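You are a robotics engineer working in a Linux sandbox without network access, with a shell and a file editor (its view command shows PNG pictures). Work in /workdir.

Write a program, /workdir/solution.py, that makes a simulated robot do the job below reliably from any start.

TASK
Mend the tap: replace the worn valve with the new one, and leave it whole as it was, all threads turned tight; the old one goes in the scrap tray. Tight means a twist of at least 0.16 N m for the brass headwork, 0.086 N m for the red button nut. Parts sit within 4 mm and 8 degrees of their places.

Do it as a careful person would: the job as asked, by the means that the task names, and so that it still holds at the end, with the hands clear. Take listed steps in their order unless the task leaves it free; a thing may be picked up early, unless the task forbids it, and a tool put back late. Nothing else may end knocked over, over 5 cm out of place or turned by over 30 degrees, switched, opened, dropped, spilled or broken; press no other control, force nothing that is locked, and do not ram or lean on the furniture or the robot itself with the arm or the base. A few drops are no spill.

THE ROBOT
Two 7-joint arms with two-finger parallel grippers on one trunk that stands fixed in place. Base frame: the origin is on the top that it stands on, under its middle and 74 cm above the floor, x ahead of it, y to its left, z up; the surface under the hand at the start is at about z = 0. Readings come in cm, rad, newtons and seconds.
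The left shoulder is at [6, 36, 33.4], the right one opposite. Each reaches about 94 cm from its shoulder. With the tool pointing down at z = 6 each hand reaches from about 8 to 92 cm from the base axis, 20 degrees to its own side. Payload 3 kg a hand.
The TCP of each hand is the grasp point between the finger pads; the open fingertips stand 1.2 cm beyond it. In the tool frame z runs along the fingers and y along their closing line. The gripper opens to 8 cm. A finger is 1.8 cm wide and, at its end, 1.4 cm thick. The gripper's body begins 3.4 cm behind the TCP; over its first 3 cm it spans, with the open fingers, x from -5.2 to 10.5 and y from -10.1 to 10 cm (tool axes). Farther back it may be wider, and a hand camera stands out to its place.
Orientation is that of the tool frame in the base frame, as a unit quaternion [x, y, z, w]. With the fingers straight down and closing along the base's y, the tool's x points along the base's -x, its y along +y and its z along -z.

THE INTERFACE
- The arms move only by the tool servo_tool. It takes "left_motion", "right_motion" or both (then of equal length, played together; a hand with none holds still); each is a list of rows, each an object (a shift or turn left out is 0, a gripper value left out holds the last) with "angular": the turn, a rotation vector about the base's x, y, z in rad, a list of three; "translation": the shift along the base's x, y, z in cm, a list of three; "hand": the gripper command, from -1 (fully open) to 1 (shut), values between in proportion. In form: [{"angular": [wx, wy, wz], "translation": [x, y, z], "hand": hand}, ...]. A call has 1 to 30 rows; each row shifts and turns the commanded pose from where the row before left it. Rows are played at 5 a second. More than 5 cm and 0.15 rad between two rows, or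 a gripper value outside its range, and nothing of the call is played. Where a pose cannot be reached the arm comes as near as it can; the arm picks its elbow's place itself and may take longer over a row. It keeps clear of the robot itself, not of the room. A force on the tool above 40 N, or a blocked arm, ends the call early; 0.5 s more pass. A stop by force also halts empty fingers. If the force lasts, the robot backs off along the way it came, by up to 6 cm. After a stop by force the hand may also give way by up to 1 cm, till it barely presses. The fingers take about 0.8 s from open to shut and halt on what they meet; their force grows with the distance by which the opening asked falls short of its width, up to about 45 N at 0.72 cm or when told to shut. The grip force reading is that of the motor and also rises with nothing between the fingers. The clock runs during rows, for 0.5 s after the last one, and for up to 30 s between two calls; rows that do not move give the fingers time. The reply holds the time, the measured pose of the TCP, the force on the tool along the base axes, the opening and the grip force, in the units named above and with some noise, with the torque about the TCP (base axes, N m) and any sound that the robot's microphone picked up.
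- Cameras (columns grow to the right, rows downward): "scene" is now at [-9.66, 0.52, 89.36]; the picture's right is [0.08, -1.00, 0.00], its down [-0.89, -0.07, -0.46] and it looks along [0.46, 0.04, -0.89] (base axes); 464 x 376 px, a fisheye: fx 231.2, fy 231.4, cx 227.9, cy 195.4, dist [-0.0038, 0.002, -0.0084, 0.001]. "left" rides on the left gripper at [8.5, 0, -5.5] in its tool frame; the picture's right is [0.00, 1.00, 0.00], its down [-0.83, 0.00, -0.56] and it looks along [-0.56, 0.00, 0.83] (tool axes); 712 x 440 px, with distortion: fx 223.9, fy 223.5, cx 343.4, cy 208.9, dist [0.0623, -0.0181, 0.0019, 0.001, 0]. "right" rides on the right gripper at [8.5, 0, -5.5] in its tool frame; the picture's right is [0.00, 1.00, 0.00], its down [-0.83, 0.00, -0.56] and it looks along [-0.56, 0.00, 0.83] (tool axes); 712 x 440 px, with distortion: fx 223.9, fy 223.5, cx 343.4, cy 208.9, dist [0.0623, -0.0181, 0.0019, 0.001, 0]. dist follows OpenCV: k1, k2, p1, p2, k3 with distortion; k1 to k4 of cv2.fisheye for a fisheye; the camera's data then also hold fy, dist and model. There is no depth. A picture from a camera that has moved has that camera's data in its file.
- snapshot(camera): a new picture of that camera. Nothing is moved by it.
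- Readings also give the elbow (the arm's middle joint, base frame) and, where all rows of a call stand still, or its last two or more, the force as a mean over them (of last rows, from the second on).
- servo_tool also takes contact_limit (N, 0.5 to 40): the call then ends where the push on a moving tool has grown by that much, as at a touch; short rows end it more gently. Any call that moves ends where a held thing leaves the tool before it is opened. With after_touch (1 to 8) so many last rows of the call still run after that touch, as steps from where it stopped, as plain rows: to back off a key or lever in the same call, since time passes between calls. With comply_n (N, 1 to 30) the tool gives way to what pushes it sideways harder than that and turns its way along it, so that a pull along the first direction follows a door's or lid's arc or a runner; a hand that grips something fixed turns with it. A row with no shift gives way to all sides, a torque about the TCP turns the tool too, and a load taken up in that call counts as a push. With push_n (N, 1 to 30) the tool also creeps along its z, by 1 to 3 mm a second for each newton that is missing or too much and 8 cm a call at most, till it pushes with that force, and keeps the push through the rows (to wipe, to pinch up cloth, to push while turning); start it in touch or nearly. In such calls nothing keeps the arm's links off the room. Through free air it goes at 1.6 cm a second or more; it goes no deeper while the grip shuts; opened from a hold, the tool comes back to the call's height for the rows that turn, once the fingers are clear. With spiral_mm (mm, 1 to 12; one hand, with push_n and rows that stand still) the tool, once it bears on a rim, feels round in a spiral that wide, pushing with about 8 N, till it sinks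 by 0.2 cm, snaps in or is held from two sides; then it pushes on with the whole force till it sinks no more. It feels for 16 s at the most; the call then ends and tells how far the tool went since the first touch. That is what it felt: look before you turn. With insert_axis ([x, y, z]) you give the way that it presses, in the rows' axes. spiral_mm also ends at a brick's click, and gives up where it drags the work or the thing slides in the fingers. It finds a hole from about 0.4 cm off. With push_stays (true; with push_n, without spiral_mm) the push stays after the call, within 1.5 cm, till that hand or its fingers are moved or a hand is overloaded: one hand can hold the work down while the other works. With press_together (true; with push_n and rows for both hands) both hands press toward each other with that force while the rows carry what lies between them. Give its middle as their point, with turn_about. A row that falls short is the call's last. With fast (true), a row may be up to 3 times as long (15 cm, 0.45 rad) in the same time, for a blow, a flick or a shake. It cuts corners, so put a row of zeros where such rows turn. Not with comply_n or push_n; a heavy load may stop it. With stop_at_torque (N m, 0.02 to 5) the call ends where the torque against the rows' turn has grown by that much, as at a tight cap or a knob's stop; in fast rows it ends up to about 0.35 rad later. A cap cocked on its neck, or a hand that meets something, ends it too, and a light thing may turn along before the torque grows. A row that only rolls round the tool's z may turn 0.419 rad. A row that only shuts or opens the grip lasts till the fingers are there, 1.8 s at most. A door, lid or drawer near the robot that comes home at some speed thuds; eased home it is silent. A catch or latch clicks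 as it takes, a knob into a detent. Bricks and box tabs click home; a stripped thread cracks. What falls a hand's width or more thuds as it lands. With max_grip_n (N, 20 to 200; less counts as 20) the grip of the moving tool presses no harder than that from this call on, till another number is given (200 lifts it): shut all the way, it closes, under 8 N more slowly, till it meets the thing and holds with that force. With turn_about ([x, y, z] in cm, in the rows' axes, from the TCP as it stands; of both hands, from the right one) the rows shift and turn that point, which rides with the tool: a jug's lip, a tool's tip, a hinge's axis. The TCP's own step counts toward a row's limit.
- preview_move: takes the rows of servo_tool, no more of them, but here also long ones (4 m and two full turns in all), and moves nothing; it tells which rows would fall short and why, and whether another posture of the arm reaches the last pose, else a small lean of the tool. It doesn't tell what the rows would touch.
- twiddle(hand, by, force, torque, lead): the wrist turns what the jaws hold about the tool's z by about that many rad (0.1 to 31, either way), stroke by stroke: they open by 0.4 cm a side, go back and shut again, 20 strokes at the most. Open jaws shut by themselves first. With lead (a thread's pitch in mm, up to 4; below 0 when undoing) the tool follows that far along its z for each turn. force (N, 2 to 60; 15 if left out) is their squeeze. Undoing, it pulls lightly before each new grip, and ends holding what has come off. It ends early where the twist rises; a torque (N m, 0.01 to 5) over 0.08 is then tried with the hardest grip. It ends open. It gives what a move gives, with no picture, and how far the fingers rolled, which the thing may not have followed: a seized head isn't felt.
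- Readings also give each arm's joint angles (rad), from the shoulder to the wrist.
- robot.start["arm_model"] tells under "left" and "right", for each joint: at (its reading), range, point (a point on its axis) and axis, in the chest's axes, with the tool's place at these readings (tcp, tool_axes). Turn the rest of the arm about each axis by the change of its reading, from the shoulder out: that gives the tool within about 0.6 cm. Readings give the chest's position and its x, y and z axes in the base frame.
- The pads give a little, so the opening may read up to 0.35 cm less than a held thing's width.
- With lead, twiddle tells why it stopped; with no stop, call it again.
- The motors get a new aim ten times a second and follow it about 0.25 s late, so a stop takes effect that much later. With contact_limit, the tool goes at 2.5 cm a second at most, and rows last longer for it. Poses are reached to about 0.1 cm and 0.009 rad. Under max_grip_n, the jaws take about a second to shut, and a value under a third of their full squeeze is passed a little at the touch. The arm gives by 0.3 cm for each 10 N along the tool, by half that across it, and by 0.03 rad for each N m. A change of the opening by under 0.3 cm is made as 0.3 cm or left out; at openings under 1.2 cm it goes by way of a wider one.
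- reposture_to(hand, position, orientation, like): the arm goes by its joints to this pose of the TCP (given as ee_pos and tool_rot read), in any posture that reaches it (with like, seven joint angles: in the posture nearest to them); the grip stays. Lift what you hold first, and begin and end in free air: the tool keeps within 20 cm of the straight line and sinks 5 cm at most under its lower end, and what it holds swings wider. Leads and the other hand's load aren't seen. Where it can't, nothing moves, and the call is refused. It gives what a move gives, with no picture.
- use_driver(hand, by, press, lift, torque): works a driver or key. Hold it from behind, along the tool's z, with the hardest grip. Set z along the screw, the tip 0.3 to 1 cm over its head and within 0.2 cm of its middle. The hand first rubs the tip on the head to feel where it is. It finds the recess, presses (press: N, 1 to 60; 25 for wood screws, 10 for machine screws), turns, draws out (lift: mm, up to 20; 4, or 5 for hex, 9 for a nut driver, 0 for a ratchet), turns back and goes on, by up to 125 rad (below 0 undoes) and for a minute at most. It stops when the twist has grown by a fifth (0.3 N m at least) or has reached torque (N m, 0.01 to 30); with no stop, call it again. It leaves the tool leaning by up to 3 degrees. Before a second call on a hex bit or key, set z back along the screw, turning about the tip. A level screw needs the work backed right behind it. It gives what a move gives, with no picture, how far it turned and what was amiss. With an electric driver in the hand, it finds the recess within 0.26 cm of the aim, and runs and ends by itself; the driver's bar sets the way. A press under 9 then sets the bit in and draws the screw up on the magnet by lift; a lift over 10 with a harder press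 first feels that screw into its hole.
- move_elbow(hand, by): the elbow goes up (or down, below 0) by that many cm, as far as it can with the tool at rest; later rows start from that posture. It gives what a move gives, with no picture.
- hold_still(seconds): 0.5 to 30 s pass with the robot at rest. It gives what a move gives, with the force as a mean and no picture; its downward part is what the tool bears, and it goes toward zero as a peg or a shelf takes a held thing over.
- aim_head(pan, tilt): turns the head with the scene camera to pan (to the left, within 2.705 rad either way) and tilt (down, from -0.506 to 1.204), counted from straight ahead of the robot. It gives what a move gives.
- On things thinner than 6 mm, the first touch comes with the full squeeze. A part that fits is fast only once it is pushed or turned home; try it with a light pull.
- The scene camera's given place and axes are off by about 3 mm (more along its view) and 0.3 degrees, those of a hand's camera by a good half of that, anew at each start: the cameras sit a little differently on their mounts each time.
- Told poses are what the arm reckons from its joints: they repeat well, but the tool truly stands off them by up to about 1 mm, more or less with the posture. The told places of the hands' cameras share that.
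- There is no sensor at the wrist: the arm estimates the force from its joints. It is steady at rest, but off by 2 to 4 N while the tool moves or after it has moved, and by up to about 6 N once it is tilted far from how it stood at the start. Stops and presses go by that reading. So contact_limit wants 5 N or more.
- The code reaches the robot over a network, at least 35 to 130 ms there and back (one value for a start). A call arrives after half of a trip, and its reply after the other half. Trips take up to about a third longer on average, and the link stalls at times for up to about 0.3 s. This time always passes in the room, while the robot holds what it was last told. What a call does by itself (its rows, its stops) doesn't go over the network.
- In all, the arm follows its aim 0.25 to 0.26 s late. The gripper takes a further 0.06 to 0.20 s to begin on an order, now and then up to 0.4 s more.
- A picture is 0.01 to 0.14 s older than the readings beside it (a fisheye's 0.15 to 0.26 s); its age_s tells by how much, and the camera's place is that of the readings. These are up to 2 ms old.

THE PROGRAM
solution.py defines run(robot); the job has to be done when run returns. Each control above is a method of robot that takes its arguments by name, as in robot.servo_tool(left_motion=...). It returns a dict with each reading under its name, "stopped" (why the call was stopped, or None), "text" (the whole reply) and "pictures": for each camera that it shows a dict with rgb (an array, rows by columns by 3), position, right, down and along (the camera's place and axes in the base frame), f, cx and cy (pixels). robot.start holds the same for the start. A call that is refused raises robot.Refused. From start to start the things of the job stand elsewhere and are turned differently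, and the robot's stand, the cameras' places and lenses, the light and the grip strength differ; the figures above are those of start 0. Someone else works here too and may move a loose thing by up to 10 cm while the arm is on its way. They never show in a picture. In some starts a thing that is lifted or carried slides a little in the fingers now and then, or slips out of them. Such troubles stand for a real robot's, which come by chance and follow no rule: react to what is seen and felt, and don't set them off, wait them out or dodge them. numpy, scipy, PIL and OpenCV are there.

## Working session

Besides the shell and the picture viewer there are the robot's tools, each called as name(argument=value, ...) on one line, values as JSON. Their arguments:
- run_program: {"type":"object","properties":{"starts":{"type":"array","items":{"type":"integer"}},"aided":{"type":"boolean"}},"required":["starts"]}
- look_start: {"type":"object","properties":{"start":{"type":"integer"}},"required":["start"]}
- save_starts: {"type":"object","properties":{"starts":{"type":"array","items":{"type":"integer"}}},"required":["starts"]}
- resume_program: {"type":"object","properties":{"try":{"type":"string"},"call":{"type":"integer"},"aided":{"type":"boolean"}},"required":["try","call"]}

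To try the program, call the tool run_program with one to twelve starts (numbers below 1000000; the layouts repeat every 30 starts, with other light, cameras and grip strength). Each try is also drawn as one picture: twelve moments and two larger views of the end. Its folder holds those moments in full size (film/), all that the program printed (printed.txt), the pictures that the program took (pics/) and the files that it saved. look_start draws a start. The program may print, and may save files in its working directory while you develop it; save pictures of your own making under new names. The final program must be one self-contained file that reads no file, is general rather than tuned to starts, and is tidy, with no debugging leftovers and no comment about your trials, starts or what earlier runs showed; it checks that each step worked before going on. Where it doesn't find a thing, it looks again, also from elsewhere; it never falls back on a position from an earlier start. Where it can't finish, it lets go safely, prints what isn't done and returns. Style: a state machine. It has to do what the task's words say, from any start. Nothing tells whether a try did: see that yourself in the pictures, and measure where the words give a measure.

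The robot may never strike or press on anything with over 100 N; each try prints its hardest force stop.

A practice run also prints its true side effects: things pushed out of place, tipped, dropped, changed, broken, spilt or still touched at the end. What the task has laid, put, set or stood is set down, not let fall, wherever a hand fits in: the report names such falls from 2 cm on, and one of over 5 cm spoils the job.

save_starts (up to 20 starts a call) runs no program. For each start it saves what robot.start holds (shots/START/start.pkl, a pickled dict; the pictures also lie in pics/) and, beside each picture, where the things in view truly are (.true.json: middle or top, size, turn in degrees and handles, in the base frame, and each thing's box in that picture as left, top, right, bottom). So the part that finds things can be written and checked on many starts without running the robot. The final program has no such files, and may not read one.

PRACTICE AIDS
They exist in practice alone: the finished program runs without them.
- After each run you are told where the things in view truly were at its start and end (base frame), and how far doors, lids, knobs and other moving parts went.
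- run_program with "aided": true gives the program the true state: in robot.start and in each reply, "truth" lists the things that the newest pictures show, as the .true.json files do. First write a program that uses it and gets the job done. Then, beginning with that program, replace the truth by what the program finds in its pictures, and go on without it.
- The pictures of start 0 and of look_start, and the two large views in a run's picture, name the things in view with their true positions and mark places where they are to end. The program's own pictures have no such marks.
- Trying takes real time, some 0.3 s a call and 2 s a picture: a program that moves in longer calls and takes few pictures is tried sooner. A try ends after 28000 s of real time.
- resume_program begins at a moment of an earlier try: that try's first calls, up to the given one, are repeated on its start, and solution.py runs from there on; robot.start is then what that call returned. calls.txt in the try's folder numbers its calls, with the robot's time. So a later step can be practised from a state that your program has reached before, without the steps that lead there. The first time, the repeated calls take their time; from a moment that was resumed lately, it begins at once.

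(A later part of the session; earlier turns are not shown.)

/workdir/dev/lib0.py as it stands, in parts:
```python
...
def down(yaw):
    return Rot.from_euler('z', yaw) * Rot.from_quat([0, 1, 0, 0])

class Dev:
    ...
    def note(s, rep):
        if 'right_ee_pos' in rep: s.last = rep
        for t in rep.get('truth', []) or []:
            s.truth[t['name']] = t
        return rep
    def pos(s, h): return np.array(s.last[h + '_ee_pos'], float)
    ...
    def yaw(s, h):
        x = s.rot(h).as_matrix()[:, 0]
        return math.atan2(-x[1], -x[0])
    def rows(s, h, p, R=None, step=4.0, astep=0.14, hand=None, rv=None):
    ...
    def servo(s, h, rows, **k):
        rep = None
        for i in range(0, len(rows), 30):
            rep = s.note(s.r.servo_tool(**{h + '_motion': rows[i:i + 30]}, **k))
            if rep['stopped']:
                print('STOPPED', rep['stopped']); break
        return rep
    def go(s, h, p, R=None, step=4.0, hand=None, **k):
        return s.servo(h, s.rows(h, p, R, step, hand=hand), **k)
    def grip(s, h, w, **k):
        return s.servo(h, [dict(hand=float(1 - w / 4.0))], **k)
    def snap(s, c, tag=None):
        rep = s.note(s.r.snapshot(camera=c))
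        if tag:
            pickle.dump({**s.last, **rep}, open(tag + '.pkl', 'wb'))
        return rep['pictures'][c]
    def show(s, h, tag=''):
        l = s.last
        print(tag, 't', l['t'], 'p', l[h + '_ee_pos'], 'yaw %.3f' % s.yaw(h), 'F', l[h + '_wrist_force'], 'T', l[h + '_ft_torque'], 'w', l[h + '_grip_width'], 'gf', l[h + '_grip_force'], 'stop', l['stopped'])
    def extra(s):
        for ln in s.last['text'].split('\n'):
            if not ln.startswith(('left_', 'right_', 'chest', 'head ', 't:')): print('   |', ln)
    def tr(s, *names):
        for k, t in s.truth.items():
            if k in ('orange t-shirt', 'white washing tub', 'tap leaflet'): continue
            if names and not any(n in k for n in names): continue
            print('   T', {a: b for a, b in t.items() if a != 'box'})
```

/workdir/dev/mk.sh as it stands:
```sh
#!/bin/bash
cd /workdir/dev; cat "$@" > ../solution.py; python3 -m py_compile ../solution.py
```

```bash
cd /workdir; cat > dev/mont.py <<'EOF'
import sys, pickle, numpy as np, cv2
from PIL import Image
# usage: mont.py out cols x0 y0 x1 y1 scale files...
out=sys.argv[1]; cols=int(sys.argv[2]); x0,y0,x1,y1=map(int,sys.argv[3:7]); sc=float(sys.argv[7])
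ims=[]
for f in sys.argv[8:]:
    if f.endswith('.pkl'):
        d=pickle.load(open(f,'rb')); im=list(d['pictures'].values())[0]['rgb']
    else: im=np.array(Image.open(f).convert('RGB'))
    im=cv2.resize(np.ascontiguousarray(im[y0:y1,x0:x1]),None,fx=sc,fy=sc,interpolation=cv2.INTER_CUBIC)
    cv2.putText(im,f.split('/')[-1][:-4],(3,14),0,0.5,(255,255,0),1)
    ims.append(im)
H=max(i.shape[0] for i in ims); W=max(i.shape[1] for i in ims)
ims=[np.pad(i,((0,H-i.shape[0]),(0,W-i.shape[1]),(0,0))) for i in ims]
while len(ims)%cols: ims.append(ims[0]*0)
Image.fromarray(np.vstack([np.hstack(ims[i:i+cols]) for i in range(0,len(ims),cols)])).save(out)
EOF
python3 dev/mont.py /tmp/m.png 3 200 110 500 410 2 runs/004_start0/a?.pkl
```

```text
(no output)
```

View /tmp/m.png

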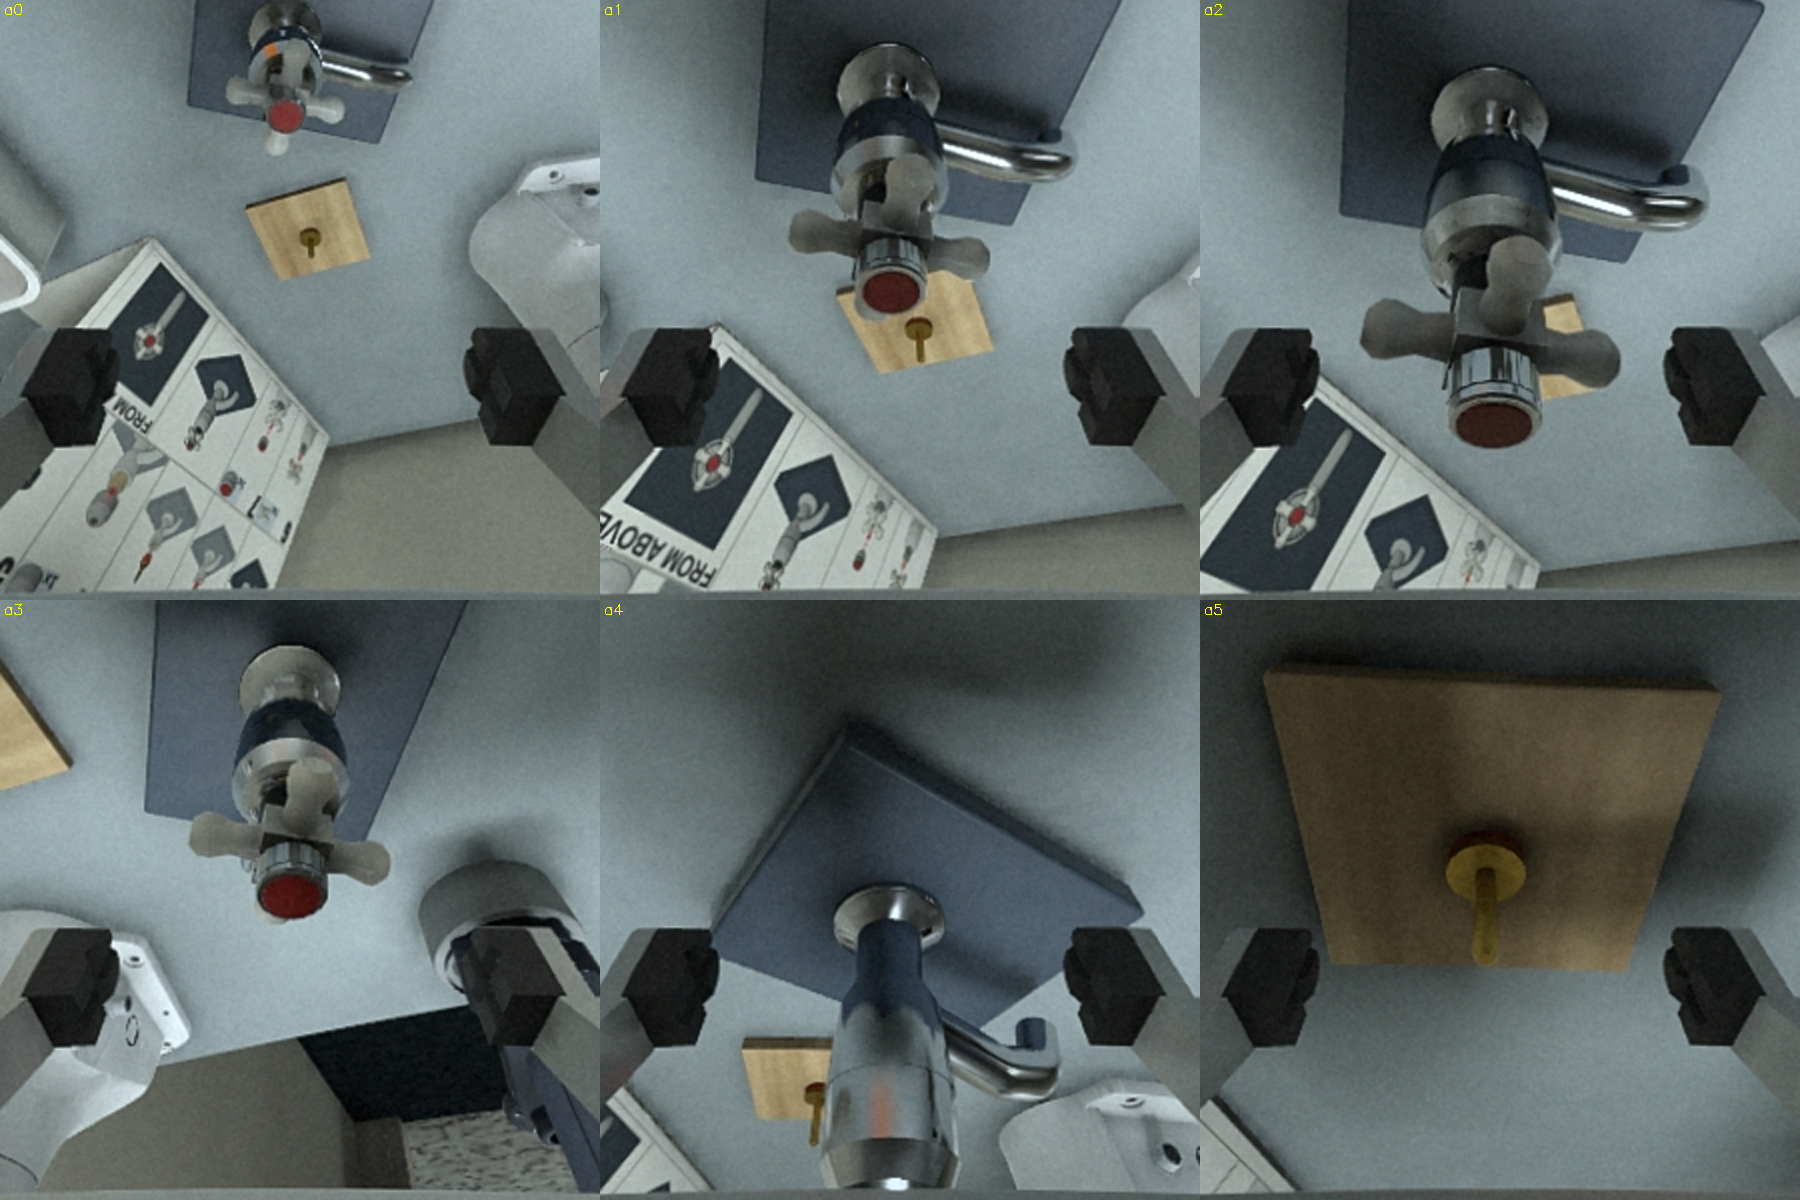

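```bash
cd /workdir/dev && cat > e2.py <<'EOF'
def run(robot):
    d = Dev(robot)
    h = 'right'
    c = np.array(d.truth['cross handle']['centre'])
    d.go(h, [30, -8, 20], down(1.2))
    for w in (8, 2, 0):
        d.go(h, [30, -8, 2.5], down(1.2)); d.grip(h, w); d.show(h, 'w%g' % w)
        d.snap(h, 'f%d' % w)
        d.go(h, [30, -8, 0], down(1.2), step=0.1, contact_limit=6); d.show(h); d.extra()
        d.note(robot.hold_still(seconds=0.6)); d.show(h)
    d.go(h, [30, -8, 20], down(1.2)); d.grip(h, 3.5)
    d.go(h, [c[0], c[1], 20], down(1.2))
    d.go(h, [c[0], c[1], 16.4], down(1.2)); d.go(h, [c[0], c[1], 16.4], down(1.2)); d.show(h)
    d.snap(h, 'b0'); d.tr('nut', 'handle')
    for i in range(5):
        d.note(robot.twiddle(hand=h, by=-3.0, force=20, lead=-1.0)); d.show(h); d.extra()
        d.snap(h, 'b%d' % (i + 1)); d.tr('nut', 'handle')
        if d.last[h + '_grip_force'] > 8: break
EOF
./mk.sh lib0.py e2.py
```

```text
(no output)
```

run_program(starts=[0], aided=true)

```text
start 0: the program ran to its end; ended at 157 s after 32 calls; force stops 0; side effects: none; picture: runs/005_start0/film.png
truly, at the start (base frame, cm): pillar tap middle [21.2, 8.4, 4.8], turned -124.0 degrees; new valve middle [27.3, 26.7, 2.6], turned -92.0 degrees; bell cover middle [22.5, 7.6, 11.0], turned -124.0 degrees; cross handle middle [22.5, 7.6, 14.4], turned -124.0 degrees; scrap top [29.6, -24.2, 0.4], turned -96.0 degrees; tap leaflet middle [49.3, 43.3, 13.3], turned -84.0 degrees; orange t-shirt middle [59.3, 3.9, 3.6], its own corners (two of the hem, then the upper outer ends) [[51.4, 3.5, 0.5], [58.6, 4.3, 0.5], [64.2, -5.9, 0.5], [53.8, 11.6, 0.5]], the middle of its top edge [67.7, 1.6, 0.9], 21% lying open; white washing tub middle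 [59.0, 3.0, 4.5], turned -90.0 degrees; spares board middle [27.3, 26.7, 0.5], turned -92.0 degrees
truly, at the end (base frame, cm): pillar tap middle [21.2, 8.4, 4.8], turned -124.0 degrees; new valve middle [27.3, 26.7, 2.6], turned -92.0 degrees; bell cover middle [22.5, 7.6, 11.0], turned -124.0 degrees; black spindle collar middle [22.5, 7.6, 13.1], turned -124.0 degrees; cross handle middle [22.4, 7.6, 14.4], turned -123.0 degrees; red button nut middle [22.5, 7.6, 15.8], turned 11.0 degrees; scrap top [29.6, -24.2, 0.4], turned -96.0 degrees; spares board middle [27.3, 26.7, 0.5], turned -92.0 degrees; tap leaflet middle [49.3, 43.3, 13.3], turned -84.0 degrees; scrap tray middle [29.6, -24.2, 1.3], turned -96.0 degrees; orange t-shirt middle [59.3, 3.9, 3.6], its own corners (two of the hem, then the upper outer ends) [[51.4, 3.5, 0.5], [58.6, 4.3, 0.5], [64.2, -5.9, 0.5], [53.8, 11.6, 0.5]], the middle of its top edge [67.7, 1.6, 0.9], 21% lying open; white washing tub middle [59.0, 3.0, 4.5], turned -90.0 degrees
62, 16.44] yaw 1.203 F [0.1, -0.3, 1.1] T [-0.01, -0.14, -0.04] w 3.49 gf 0.1 stop None
   T {'name': 'cross handle', 'centre': [22.5, 7.6, 14.4], 'size': [5.8, 5.8, 1.3], 'yaw': -124.0, 'tilt': 0, 'foot_top_z': [13.7, 15.0]}
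   T {'name': 'red button nut', 'centre': [22.5, 7.6, 15.6], 'size': [1.9, 1.9, 1.2], 'yaw': -124.0, 'tilt': 0, 'foot_top_z': [15.0, 16.2]}
 t 39.9 p [22.53, 7.64, 16.4] yaw -2.083 F [0.8, 0.8, -0.5] T [-0.14, 0.03, -0.17] w 2.9 gf 0.0 stop None
   | fingers rolled: -3.002
   | strokes: 2
   T {'name': 'cross handle', 'centre': [22.5, 7.6, 14.4], 'size': [5.8, 5.8, 1.3], 'yaw': -124.0, 'tilt': 0, 'foot_top_z': [13.7, 15.0]}
   T {'name': 'red button nut', 'centre': [22.5, 7.6, 15.7], 'size': [1.9, 1.9, 1.2], 'yaw': 43.0, 'tilt': 0, 'foot_top_z': [15.1, 16.3]}
 t 67.7 p [22.48, 7.59, 16.4] yaw -2.226 F [0.7, 0.6, -0.6] T [-0.06, 0.08, 0.02] w 2.9 gf 0.1 stop None
   | fingers rolled: -3.002
   | strokes: 3
   T {'name': 'cross handle', 'centre': [22.5, 7.6, 14.4], 'size': [5.8, 5.8, 1.3], 'yaw': -124.0, 'tilt': 0, 'foot_top_z': [13.7, 15.0]}
   T {'name': 'red button nut', 'centre': [22.5, 7.6, 15.7], 'size': [1.9, 1.9, 1.2], 'yaw': -145.0, 'tilt': 0, 'foot_top_z': [15.1, 16.3]}
 t 94.2 p [22.49, 7.61, 16.39] yaw -2.364 F [-0.3, 0.1, 0.0] T [0.04, 0.02, 0.03] w 2.9 gf 0.0 stop None
   | fingers rolled: -3.002
   | strokes: 3
   T {'name': 'cross handle', 'centre': [22.5, 7.6, 14.4], 'size': [5.8, 5.8, 1.3], 'yaw': -124.0, 'tilt': 0, 'foot_top_z': [13.7, 15.0]}
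   T {'name': 'red button nut', 'centre': [22.5, 7.6, 15.8], 'size': [1.9, 1.9, 1.2], 'yaw': 26.0, 'tilt': 0, 'foot_top_z': [15.2, 16.4]}
 t 129.2 p [22.5, 7.63, 16.44] yaw -1.468 F [0.9, -0.1, 0.5] T [0.05, 0.04, -0.07] w 2.92 gf 0.0 stop None
   | fingers rolled: -3.002
   | strokes: 4
   T {'name': 'cross handle', 'centre': [22.4, 7.6, 14.4], 'size': [5.8, 5.8, 1.3], 'yaw': -123.0, 'tilt': 0, 'foot_top_z': [13.7, 15.0]}
   T {'name': 'red button nut', 'centre': [22.5, 7.6, 15.8], 'size': [1.9, 1.9, 1.2], 'yaw': -162.0, 'tilt': 0, 'foot_top_z': [15.2, 16.4]}
 t 156.7 p [22.5, 7.64, 16.42] yaw -1.602 F [0.2, 0.2, -0.1] T [0.01, 0.16, -0.07] w 2.92 gf 0.0 stop None
   | fingers rolled: -3.002
   | strokes: 3
   T {'name': 'cross handle', 'centre': [22.4, 7.6, 14.4], 'size': [5.8, 5.8, 1.3], 'yaw': -123.0, 'tilt': 0, 'foot_top_z': [13.7, 15.0]}
   T {'name': 'red button nut', 'centre': [22.5, 7.6, 15.8], 'size': [1.9, 1.9, 1.2], 'yaw': 11.0, 'tilt': 0, 'foot_top_z': [15.2, 16.4]}
```

```bash
cd /workdir; head -24 runs/005_start0/printed.txt; cat runs/005_start0/calls.txt | tr '\n' ';'; python3 dev/mont.py /tmp/m.png 3 250 190 440 380 2.5 runs/005_start0/f?.pkl runs/005_start0/b[035].pkl
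```

```text
w8 t 4.8 p [30.03, -7.98, 2.46] yaw 1.203 F [0.2, 1.2, 0.5] T [0.0, 0.06, -0.02] w 8.0 gf 0.0 stop None
STOPPED stopped in row 15 (right hand): the force on the tool changed by as much as was asked; the commanded pose now lies on the row's line, as far along as the tool got
 t 8.3 p [30.04, -7.91, 1.23] yaw 1.203 F [0.4, -0.6, 1.2] T [0.01, -0.08, -0.11] w 8.0 gf 0.1 stop stopped in row 15 (right hand): the force on the tool changed by as much as was asked; the commanded pose now lies on the row's line, as far along as the tool got
   | right joints allow a turn about the tool's z of: [3.316, -4.189]
   | stopped in row 15 (right hand): the force on the tool changed by as much as was asked; the commanded pose now lies on the row's line, as far along as the tool got
 t 9.5 p [30.04, -7.91, 1.24] yaw 1.203 F [0.9, -0.2, 0.7] T [0.02, -0.07, -0.08] w 8.0 gf 0.1 stop None
w2 t 11.6 p [29.97, -8.05, 2.54] yaw 1.194 F [1.7, 1.3, 0.4] T [-0.13, 0.15, -0.28] w 1.99 gf 0.0 stop None
STOPPED stopped in row 15 (right hand): the force on the tool changed by as much as was asked; the commanded pose now lies on the row's line, as far along as the tool got
 t 15.2 p [29.96, -8.07, 1.24] yaw 1.194 F [0.2, 0.5, 0.2] T [-0.05, 0.07, 0.24] w 1.99 gf 0.2 stop stopped in row 15 (right hand): the force on the tool changed by as much as was asked; the commanded pose now lies on the row's line, as far along as the tool got
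   | right joints allow a turn about the tool's z of: [3.316, -4.189]
   | stopped in row 15 (right hand): the force on the tool changed by as much as was asked; the commanded pose now lies on the row's line, as far along as the tool got
 t 16.3 p [29.96, -8.07, 1.24] yaw 1.194 F [0.1, 0.6, -0.1] T [-0.04, 0.06, 0.25] w 1.99 gf 0.0 stop None
w0 t 18.0 p [29.99, -8.02, 2.5] yaw 1.203 F [1.3, 0.7, -1.2] T [-0.18, 0.01, -0.21] w 0.0 gf 34.9 stop None
STOPPED stopped in row 15 (right hand): the force on the tool changed by as much as was asked; the commanded pose now lies on the row's line, as far along as the tool got
 t 21.6 p [30.01, -7.92, 1.23] yaw 1.204 F [1.2, 0.2, -0.2] T [-0.13, 0.08, -0.05] w 0.0 gf 34.8 stop stopped in row 15 (right hand): the force on the tool changed by as much as was asked; the commanded pose now lies on the row's line, as far along as the tool got
   | right joints allow a turn about the tool's z of: [3.316, -4.189]
   | stopped in row 15 (right hand): the force on the tool changed by as much as was asked; the commanded pose now lies on the row's line, as far along as the tool got
 t 22.7 p [30.01, -7.92, 1.23] yaw 1.203 F [1.1, 0.4, 0.0] T [-0.14, 0.07, -0.06] w 0.0 gf 34.2 stop None
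 t 28.6 p [22.55, 7.62, 16.44] yaw 1.203 F [0.1, -0.3, 1.1] T [-0.01, -0.14, -0.04] w 3.49 gf 0.1 stop None
   T {'name': 'cross handle', 'centre': [22.5, 7.6, 14.4], 'size': [5.8, 5.8, 1.3], 'yaw': -124.0, 'tilt': 0, 'foot_top_z': [13.7, 15.0]}
   T {'name': 'red button nut', 'centre': [22.5, 7.6, 15.6], 'size': [1.9, 1.9, 1.2], 'yaw': -124.0, 'tilt': 0, 'foot_top_z': [15.0, 16.2]}
 t 39.9 p [22.53, 7.64, 16.4] yaw -2.083 F [0.8, 0.8, -0.5] T [-0.14, 0.03, -0.17] w 2.9 gf 0.0 stop None
   | fingers rolled: -3.002
   | strokes: 2
1 2.4 s servo_tool;2 4.0 s servo_tool;3 4.8 s servo_tool;4 4.8 s snapshot;5 8.3 s servo_tool;6 9.5 s hold_still;7 10.2 s servo_tool;8 11.6 s servo_tool;9 11.6 s snapshot;10 15.2 s servo_tool;11 16.3 s hold_still;12 17.1 s servo_tool;13 18.0 s servo_tool;14 18.0 s snapshot;15 21.6 s servo_tool;16 22.7 s hold_still;17 24.3 s servo_tool;18 25.4 s servo_tool;19 27.1 s servo_tool;20 27.8 s servo_tool;21 28.6 s servo_tool;22 28.6 s snapshot;23 39.9 s twiddle;24 39.9 s snapshot;25 67.7 s twiddle;26 67.7 s snapshot;27 94.2 s twiddle;28 94.3 s snapshot;29 129.2 s twiddle;30 129.3 s snapshot;31 156.7 s twiddle;32 156.8 s snapshot;
```

View /tmp/m.png

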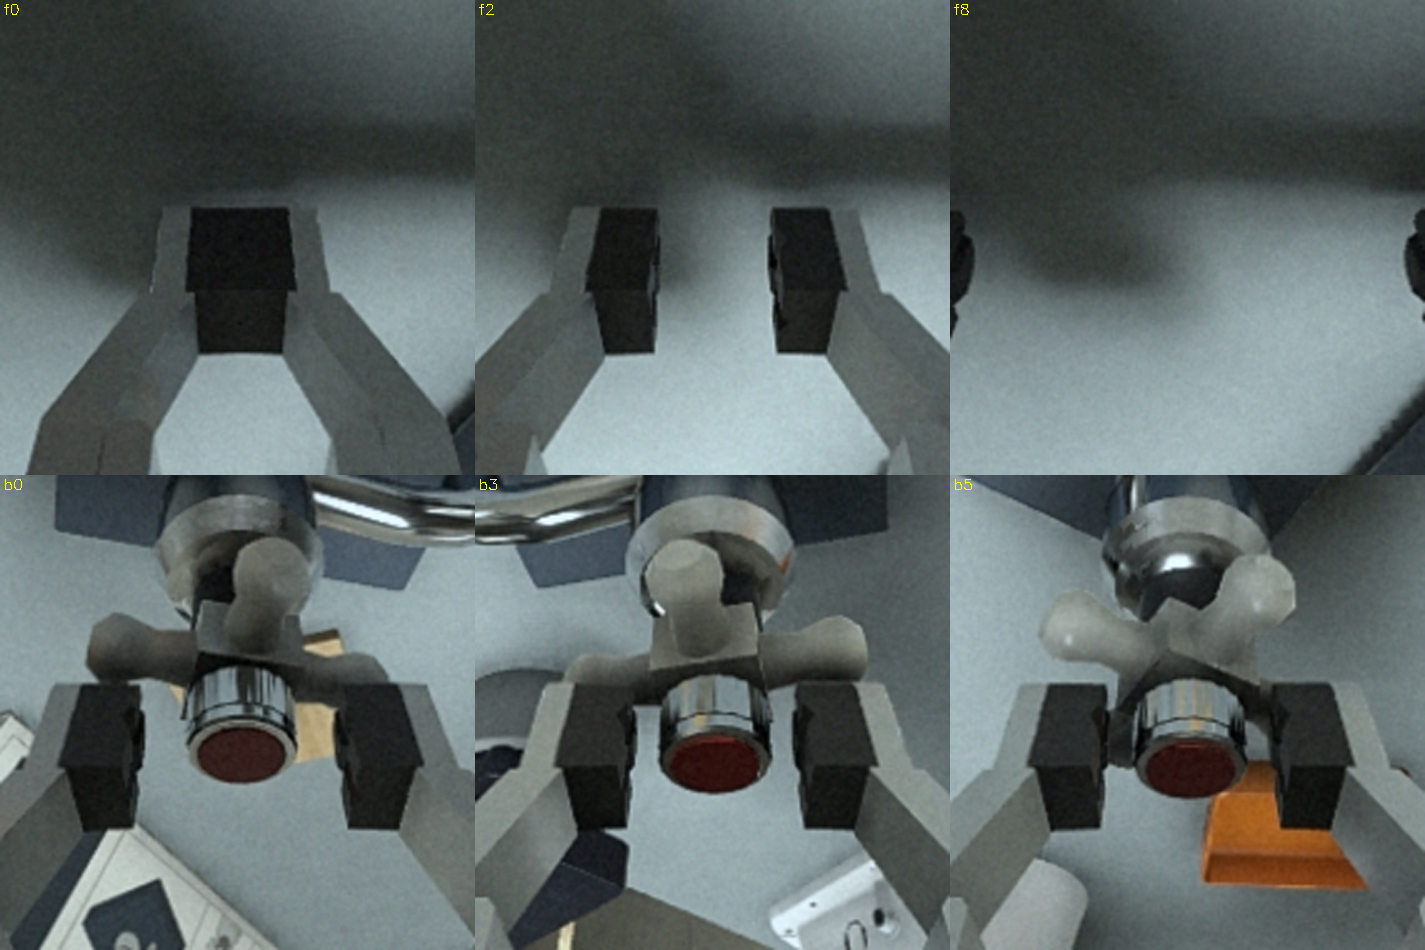

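```bash
cd /workdir/dev && cat > e3.py <<'EOF'
def run(robot):
    d = Dev(robot)
    h = 'right'
    d.note(robot.hold_still(seconds=0.5))
    for i in range(3):
        d.note(robot.twiddle(hand=h, by=-12.0, force=20, lead=-1.0)); d.show(h); d.extra()
        d.snap(h, 'b%d' % (i + 1)); d.tr('nut', 'handle')
        if d.last[h + '_grip_force'] > 8: break
    d.go(h, d.pos(h) + [0, 0, 4]); d.show(h)
    d.snap(h, 'b5'); d.tr('nut', 'handle')
    p = d.pos(h); y = d.yaw(h)
    d.go(h, p + [-3*np.cos(y), -3*np.sin(y), 0]); d.snap(h, 'b6')
EOF
./mk.sh lib0.py e3.py
```

```text
(no output)
```

resume_program(try="005_start0", call=32, aided=true)

```text
start 0: the program ran to its end; ended at 261 s after 9 calls; force stops 0; side effects: tp button is still touched; picture: runs/006_start0/film.png
truly, at the start (base frame, cm): pillar tap middle [21.2, 8.4, 4.8], turned -124.0 degrees; new valve middle [27.3, 26.7, 2.6], turned -92.0 degrees; bell cover middle [22.5, 7.6, 11.0], turned -124.0 degrees; cross handle middle [22.5, 7.6, 14.4], turned -124.0 degrees; scrap top [29.6, -24.2, 0.4], turned -96.0 degrees; tap leaflet middle [49.3, 43.3, 13.3], turned -84.0 degrees; orange t-shirt middle [59.3, 3.9, 3.6], its own corners (two of the hem, then the upper outer ends) [[51.4, 3.5, 0.5], [58.6, 4.3, 0.5], [64.2, -5.9, 0.5], [53.8, 11.6, 0.5]], the middle of its top edge [67.7, 1.6, 0.9], 21% lying open; white washing tub middle [59.0, 3.0, 4.5], turned -90.0 degrees; spares board middle [27.3, 26.7, 0.5], turned -92.0 degrees
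truly, at the end (base frame, cm): pillar tap middle [21.2, 8.4, 4.8], turned -124.0 degrees; new valve middle [27.3, 26.7, 2.6], turned -92.0 degrees; bell cover middle [22.5, 7.6, 11.0], turned -124.0 degrees; black spindle collar middle [22.5, 7.6, 13.1], turned -124.0 degrees; cross handle middle [22.4, 7.6, 14.4], turned -123.0 degrees; brass headwork middle [22.5, 7.6, 12.3], turned -124.0 degrees; red button nut middle [21.1, 10.3, 20.6], turned -153.0 degrees; scrap top [29.6, -24.2, 0.4], turned -96.0 degrees; spares board middle [27.3, 26.7, 0.5], turned -92.0 degrees; tap leaflet middle [49.3, 43.3, 13.3], turned -84.0 degrees; scrap tray middle [29.6, -24.2, 1.3], turned -96.0 degrees; orange t-shirt middle [59.3, 3.9, 3.6], its own corners (two of the hem, then the upper outer ends) [[51.4, 3.5, 0.5], [58.6, 4.3, 0.5], [64.2, -5.9, 0.5], [53.8, 11.6, 0.5]], the middle of its top edge [67.7, 1.6, 0.9], 21% lying open; white washing tub middle [59.0, 3.0, 4.5], turned -90.0 degrees
 t 215.0 p [22.51, 7.64, 16.64] yaw -2.163 F [0.9, -1.0, -1.1] T [0.19, 0.22, 0.08] w 2.92 gf 0.1 stop None
   | fingers rolled: -12.008
   | strokes: 5
   T {'name': 'cross handle', 'centre': [22.4, 7.6, 14.4], 'size': [5.8, 5.8, 1.3], 'yaw': -123.0, 'tilt': 0, 'foot_top_z': [13.7, 15.0]}
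   T {'name': 'red button nut', 'centre': [22.5, 7.6, 16.0], 'size': [1.9, 1.9, 1.2], 'yaw': -26.0, 'tilt': 0, 'foot_top_z': [15.4, 16.6]}
 t 259.2 p [22.48, 7.61, 17.28] yaw -1.106 F [1.3, 0.4, -0.1] T [-0.1, 0.05, -0.08] w 1.8 gf 17.6 stop it has come off its thread and is still held
   | fingers rolled: -10.472
   | strokes: 4
   | stopped: it has come off its thread and is still held
   T {'name': 'cross handle', 'centre': [22.4, 7.6, 14.4], 'size': [5.8, 5.8, 1.3], 'yaw': -123.0, 'tilt': 0, 'foot_top_z': [13.7, 15.0]}
   T {'name': 'red button nut', 'centre': [22.4, 7.6, 16.6], 'size': [1.9, 1.9, 1.2], 'yaw': -153.0, 'tilt': 0, 'foot_top_z': [16.0, 17.2]}
 t 260.1 p [22.49, 7.57, 21.38] yaw -1.106 F [0.9, 0.7, 0.5] T [-0.01, 0.17, -0.04] w 1.77 gf 45.2 stop None
   T {'name': 'cross handle', 'centre': [22.4, 7.6, 14.4], 'size': [5.8, 5.8, 1.3], 'yaw': -123.0, 'tilt': 0, 'foot_top_z': [13.7, 15.0]}
   T {'name': 'red button nut', 'centre': [22.4, 7.6, 20.7], 'size': [1.9, 1.9, 1.2], 'yaw': -153.0, 'tilt': 0, 'foot_top_z': [20.1, 21.3]}
```

```bash
cd /workdir; python3 dev/mont.py /tmp/m.png 3 260 150 430 340 3 runs/006_start0/b[256].pkl; python3 -c "
import pickle
for t in pickle.load(open('runs/006_start0/b6.pkl','rb'))['truth']:
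    if 'brass' in t['name'] or 'collar' in t['name']: print(t)"; cat runs/006_start0/calls.txt | tail -10
```

```text
{'name': 'black spindle collar', 'centre': [22.5, 7.6, 13.1], 'size': [2.0, 2.1, 1.2], 'yaw': -124.0, 'tilt': 0, 'foot_top_z': [12.5, 13.7]}
{'name': 'brass headwork', 'centre': [22.5, 7.6, 12.3], 'size': [2.6, 3.0, 6.7], 'yaw': -124.0, 'tilt': 0, 'foot_top_z': [8.9, 15.6]}
32 156.8 s snapshot
33 157.8 s hold_still
34 215.0 s twiddle
35 215.1 s snapshot
36 259.2 s twiddle
37 259.3 s snapshot
38 260.1 s servo_tool
39 260.1 s snapshot
40 260.9 s servo_tool
41 260.9 s snapshot
```

View /tmp/m.png

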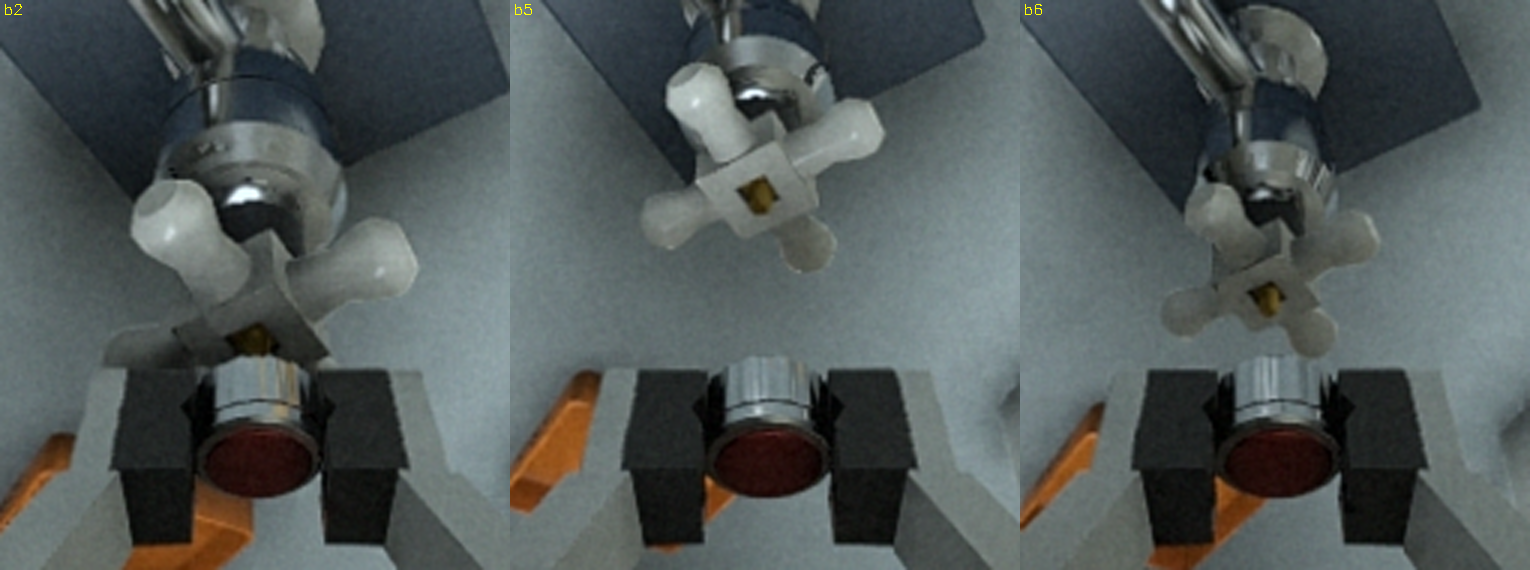

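```bash
cd /workdir/dev && cat > e4.py <<'EOF'
def run(robot):
    d = Dev(robot)
    h = 'right'
    d.note(robot.hold_still(seconds=0.5))
    c = np.array([22.48, 7.6])
    def turn_to(y, p=None):
        dy = y - d.yaw(h)
        d.servo(h, d.rows(h, d.pos(h) if p is None else p, rv=np.array([0, 0, dy])))
    def park(xy, zt, w, tag):
        y = d.yaw(h)
        d.go(h, [d.pos(h)[0], d.pos(h)[1], 23], down(y))
        d.go(h, [*xy, 23], down(y)); d.go(h, [*xy, zt + 0.6], down(y))
        d.go(h, [*xy, zt - 0.4], down(y), step=0.1, contact_limit=6); d.show(h, 'down')
        d.grip(h, w); d.go(h, [*xy, zt + 2], down(y)); d.snap(h, tag + 'p')
        d.go(h, [*xy, 23], down(y))
    def pick(z, y, w, tag):
        turn_to(y); d.grip(h, w)
        d.go(h, [*c, 23], down(y)); d.go(h, [*c, z + 2], down(y)); d.snap(h, tag + '0')
        d.go(h, [*c, z], down(y), step=1); d.go(h, [*c, z], down(y))
        d.grip(h, 0, max_grip_n=25); d.show(h, 'grip'); d.snap(h, tag + '1')
        d.go(h, [*c, z + 1], down(y), step=0.25); d.show(h, 'lift')
        d.go(h, [*c, 19], down(y), step=1); d.show(h, 'lift'); d.snap(h, tag + '2')
    turn_to(1.2)
    park([36, -8], 1.3, 3.5, 'n'); d.tr('nut')
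    pick(14.9, np.radians(-124 + 225), 5, 'h'); d.tr('handle')
    park([28, -9], 1.25, 5, 'h'); d.tr('handle')
    pick(13.9, np.radians(-124 + 180), 3.5, 'c'); d.tr('collar')
    park([20, -9], 1.4, 3.5, 'c'); d.tr('collar')
    pick(10.9, np.radians(-124 + 270), 6, 'b'); d.tr('bell')
    park([36, 0], 1.4, 6, 'b'); d.tr('bell')
    turn_to(1.2)
    d.go(h, [*c, 23], down(1.2)); d.go(h, [*c, 15], down(1.2)); d.snap(h, 'w0')
    d.go(h, [*c, 13], down(1.2)); d.snap(h, 'w1')
    d.go(h, [*c, 23], down(1.2))
    d.go(h, [c[0], c[1] - 5, 23], down(1.57)); d.go(h, [c[0], c[1] - 5, 10], down(1.57)); d.snap(h, 'w2')
    d.go(h, [c[0], c[1] - 5, 23], down(1.57)); d.tr()
EOF
./mk.sh lib0.py e4.py
```

```text
(no output)
```

resume_program(try="006_start0", call=41, aided=true)

```text
start 0: the program ran to its end; ended at 451 s after 104 calls; force stops 0; side effects: tp handle is still touched; picture: runs/007_start0/film.png
truly, at the start (base frame, cm): pillar tap middle [21.2, 8.4, 4.8], turned -124.0 degrees; new valve middle [27.3, 26.7, 2.6], turned -92.0 degrees; bell cover middle [22.5, 7.6, 11.0], turned -124.0 degrees; cross handle middle [22.5, 7.6, 14.4], turned -124.0 degrees; scrap top [29.6, -24.2, 0.4], turned -96.0 degrees; tap leaflet middle [49.3, 43.3, 13.3], turned -84.0 degrees; orange t-shirt middle [59.3, 3.9, 3.6], its own corners (two of the hem, then the upper outer ends) [[51.4, 3.5, 0.5], [58.6, 4.3, 0.5], [64.2, -5.9, 0.5], [53.8, 11.6, 0.5]], the middle of its top edge [67.7, 1.6, 0.9], 21% lying open; white washing tub middle [59.0, 3.0, 4.5], turned -90.0 degrees; spares board middle [27.3, 26.7, 0.5], turned -92.0 degrees
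truly, at the end (base frame, cm): pillar tap middle [21.5, 7.9, 4.9], turned -120.0 degrees; new valve middle [27.3, 26.7, 2.6], turned -92.0 degrees; bell cover middle [22.9, 7.4, 11.1], turned -120.0 degrees; black spindle collar middle [22.9, 7.4, 13.2], turned -120.0 degrees; red button nut middle [27.0, 2.1, 3.1], turned -122.0 degrees; scrap top [29.6, -24.2, 0.4], turned -96.0 degrees; spares board middle [27.3, 26.7, 0.5], turned -92.0 degrees; scrap tray middle [29.6, -24.2, 1.3], turned -96.0 degrees; tap leaflet middle [49.3, 43.3, 13.3], turned -84.0 degrees; white washing tub middle [59.0, 3.0, 4.5], turned -90.0 degrees; orange t-shirt middle [59.3, 3.9, 3.6], its own corners (two of the hem, then the upper outer ends) [[51.4, 3.5, 0.5], [58.6, 4.3, 0.5], [64.2, -5.9, 0.5], [53.8, 11.6, 0.5]], the middle of its top edge [67.7, 1.6, 0.9], 21% lying open
me': 'black spindle collar', 'centre': [22.5, 7.6, 13.1], 'size': [2.0, 2.1, 1.2], 'yaw': -124.0, 'tilt': 0, 'foot_top_z': [12.5, 13.7]}
grip t 418.0 p [20.03, -7.66, 3.14] yaw 1.245 F [1.6, -0.5, 1.2] T [0.11, 0.12, -0.09] w 0.0 gf 25.6 stop None
lift t 434.1 p [15.51, 3.81, 8.01] yaw 1.524 F [-1.8, -10.7, -3.5] T [0.61, 0.21, -0.51] w 0.0 gf 25.9 stop None
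lift t 434.8 p [15.47, 3.84, 8.03] yaw 1.518 F [-1.4, -11.8, -5.2] T [0.63, 0.33, -0.61] w 0.0 gf 25.8 stop None
   T {'name': 'bell cover', 'centre': [22.5, 7.6, 11.0], 'size': [4.0, 4.2, 3.0], 'yaw': -124.0, 'tilt': 0, 'foot_top_z': [9.5, 12.5]}
STOPPED stopped in row 5 (right hand): the force on the tool changed by as much as was asked; the commanded pose now lies on the row's line, as far along as the tool got
down t 441.2 p [16.67, 3.64, 8.96] yaw 1.501 F [0.2, -0.6, 1.5] T [0.1, 0.07, 0.08] w 0.0 gf 26.0 stop stopped in row 5 (right hand): the force on the tool changed by as much as was asked; the commanded pose now lies on the row's line, as far along as the tool got
   T {'name': 'bell cover', 'centre': [22.5, 7.6, 11.0], 'size': [4.0, 4.2, 3.0], 'yaw': -124.0, 'tilt': 0, 'foot_top_z': [9.5, 12.5]}
   T {'name': 'pillar tap', 'centre': [21.5, 7.9, 4.9], 'size': [14.0, 16.0, 9.5], 'yaw': -120.0, 'tilt': 1, 'foot_top_z': [0.0, 9.8]}
   T {'name': 'new valve', 'centre': [27.3, 26.7, 2.6], 'size': [2.1, 2.1, 3.3], 'yaw': -92.0, 'tilt': 0, 'foot_top_z': [0.9, 4.2]}
   T {'name': 'bell cover', 'centre': [22.9, 7.4, 11.1], 'size': [4.0, 4.2, 3.0], 'yaw': -120.0, 'tilt': 1, 'foot_top_z': [9.6, 12.7]}
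   T {'name': 'black spindle collar', 'centre': [22.9, 7.4, 13.2], 'size': [2.0, 2.1, 1.2], 'yaw': -120.0, 'tilt': 1, 'foot_top_z': [12.6, 13.9]}
   T {'name': 'cross handle', 'centre': [22.4, 7.6, 14.4], 'size': [5.8, 5.8, 1.3], 'yaw': -124.0, 'tilt': 0, 'foot_top_z': [13.7, 15.0]}
   T {'name': 'brass headwork', 'centre': [22.5, 7.6, 12.3], 'size': [2.6, 3.0, 6.7], 'yaw': -124.0, 'tilt': 0, 'foot_top_z': [8.9, 15.6]}
   T {'name': 'red button nut', 'centre': [27.0, 2.1, 3.1], 'size': [1.9, 1.9, 1.2], 'yaw': -122.0, 'tilt': 1, 'foot_top_z': [2.5, 3.7]}
   T {'name': 'scrap', 'top': [29.6, -24.2, 0.4], 'size': [11.4, 12.4], 'yaw': -96.0}
   T {'name': 'spares board', 'centre': [27.3, 26.7, 0.5], 'size': [10.0, 10.0, 0.9], 'yaw': -92.0, 'tilt': 0, 'foot_top_z': [0.0, 0.9]}
   T {'name': 'scrap tray', 'centre': [29.6, -24.2, 1.3], 'size': [12.0, 13.0, 2.5], 'yaw': -96.0, 'tilt': 0, 'foot_top_z': [0.0, 2.5]}
```

```bash
cd /workdir; cut -c1-230 runs/007_start0/printed.txt | head -24; sed -n 41,70p runs/007_start0/calls.txt | tr '\n' ';'
```

```text
down t 302.0 p [26.35, 2.25, 12.97] yaw -0.641 F [1.0, 1.2, 0.0] T [-0.24, 0.11, 0.1] w 1.77 gf 45.2 stop None
   T {'name': 'red button nut', 'centre': [26.3, 2.2, 2.9], 'size': [1.9, 1.9, 1.2], 'yaw': -126.0, 'tilt': 0, 'foot_top_z': [2.3, 3.5]}
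grip t 312.2 p [26.55, 2.12, 13.15] yaw -0.641 F [1.0, -0.6, -0.1] T [-0.24, 0.05, -0.02] w 0.0 gf 34.2 stop None
lift t 313.0 p [26.56, 2.12, 13.15] yaw -0.641 F [1.0, -0.9, -0.2] T [-0.03, 0.16, 0.05] w 0.0 gf 34.9 stop None
lift t 313.8 p [26.55, 2.12, 13.15] yaw -0.641 F [1.0, -0.8, -0.2] T [-0.05, 0.17, 0.05] w 0.0 gf 34.5 stop None
   T {'name': 'cross handle', 'centre': [22.4, 7.6, 14.4], 'size': [5.8, 5.8, 1.3], 'yaw': -124.0, 'tilt': 0, 'foot_top_z': [13.7, 15.0]}
down t 366.8 p [27.25, -8.9, 2.22] yaw -0.698 F [-0.1, -0.5, -0.8] T [-0.09, -0.14, 0.03] w 0.0 gf 34.8 stop None
   T {'name': 'cross handle', 'centre': [22.4, 7.6, 14.4], 'size': [5.8, 5.8, 1.3], 'yaw': -124.0, 'tilt': 0, 'foot_top_z': [13.7, 15.0]}
grip t 376.5 p [27.44, -8.83, 2.6] yaw -0.681 F [0.9, 0.1, 1.1] T [-0.01, 0.27, -0.07] w 0.0 gf 34.8 stop None
lift t 388.9 p [25.68, -3.23, 5.8] yaw -0.310 F [0.5, 0.4, -0.3] T [-0.05, 0.07, -0.13] w 0.0 gf 34.4 stop None
lift t 389.7 p [25.49, -3.02, 5.94] yaw -0.285 F [-0.5, -0.8, 0.1] T [0.15, -0.08, -0.17] w 0.0 gf 34.9 stop None
   T {'name': 'black spindle collar', 'centre': [22.5, 7.6, 13.1], 'size': [2.0, 2.1, 1.2], 'yaw': -124.0, 'tilt': 0, 'foot_top_z': [12.5, 13.7]}
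STOPPED stopped in row 25 (right hand): the force on the tool changed by as much as was asked; the commanded pose now lies on the row's line, as far along as the tool got
down t 404.5 p [20.75, -8.44, 1.27] yaw -0.285 F [1.2, 0.3, 0.5] T [-0.05, 0.14, 0.08] w 0.0 gf 35.1 stop stopped in row 25 (right hand): the force on the tool changed by as much as was asked; the commanded pose now lies on the ro
   T {'name': 'black spindle collar', 'centre': [22.5, 7.6, 13.1], 'size': [2.0, 2.1, 1.2], 'yaw': -124.0, 'tilt': 0, 'foot_top_z': [12.5, 13.7]}
grip t 418.0 p [20.03, -7.66, 3.14] yaw 1.245 F [1.6, -0.5, 1.2] T [0.11, 0.12, -0.09] w 0.0 gf 25.6 stop None
lift t 434.1 p [15.51, 3.81, 8.01] yaw 1.524 F [-1.8, -10.7, -3.5] T [0.61, 0.21, -0.51] w 0.0 gf 25.9 stop None
lift t 434.8 p [15.47, 3.84, 8.03] yaw 1.518 F [-1.4, -11.8, -5.2] T [0.63, 0.33, -0.61] w 0.0 gf 25.8 stop None
   T {'name': 'bell cover', 'centre': [22.5, 7.6, 11.0], 'size': [4.0, 4.2, 3.0], 'yaw': -124.0, 'tilt': 0, 'foot_top_z': [9.5, 12.5]}
STOPPED stopped in row 5 (right hand): the force on the tool changed by as much as was asked; the commanded pose now lies on the row's line, as far along as the tool got
down t 441.2 p [16.67, 3.64, 8.96] yaw 1.501 F [0.2, -0.6, 1.5] T [0.1, 0.07, 0.08] w 0.0 gf 26.0 stop stopped in row 5 (right hand): the force on the tool changed by as much as was asked; the commanded pose now lies on the row's 
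   T {'name': 'bell cover', 'centre': [22.5, 7.6, 11.0], 'size': [4.0, 4.2, 3.0], 'yaw': -124.0, 'tilt': 0, 'foot_top_z': [9.5, 12.5]}
   T {'name': 'pillar tap', 'centre': [21.5, 7.9, 4.9], 'size': [14.0, 16.0, 9.5], 'yaw': -120.0, 'tilt': 1, 'foot_top_z': [0.0, 9.8]}
   T {'name': 'new valve', 'centre': [27.3, 26.7, 2.6], 'size': [2.1, 2.1, 3.3], 'yaw': -92.0, 'tilt': 0, 'foot_top_z': [0.9, 4.2]}
41 260.9 s snapshot;42 262.0 s hold_still;43 263.9 s servo_tool;44 264.7 s servo_tool;45 265.4 s servo_tool;46 266.2 s servo_tool;47 269.7 s servo_tool;48 273.3 s servo_tool;49 276.6 s servo_tool;50 280.0 s servo_tool;51 283.4 s servo_tool;52 286.7 s servo_tool;53 290.1 s servo_tool;54 293.2 s servo_tool;55 296.3 s servo_tool;56 299.5 s servo_tool;57 302.0 s servo_tool;58 303.3 s servo_tool;59 304.0 s servo_tool;60 304.1 s snapshot;61 305.0 s servo_tool;62 305.7 s servo_tool;63 306.6 s servo_tool;64 307.4 s servo_tool;65 308.1 s servo_tool;66 308.2 s snapshot;67 308.9 s servo_tool;68 309.7 s servo_tool;69 312.2 s servo_tool;70 312.3 s snapshot;
```

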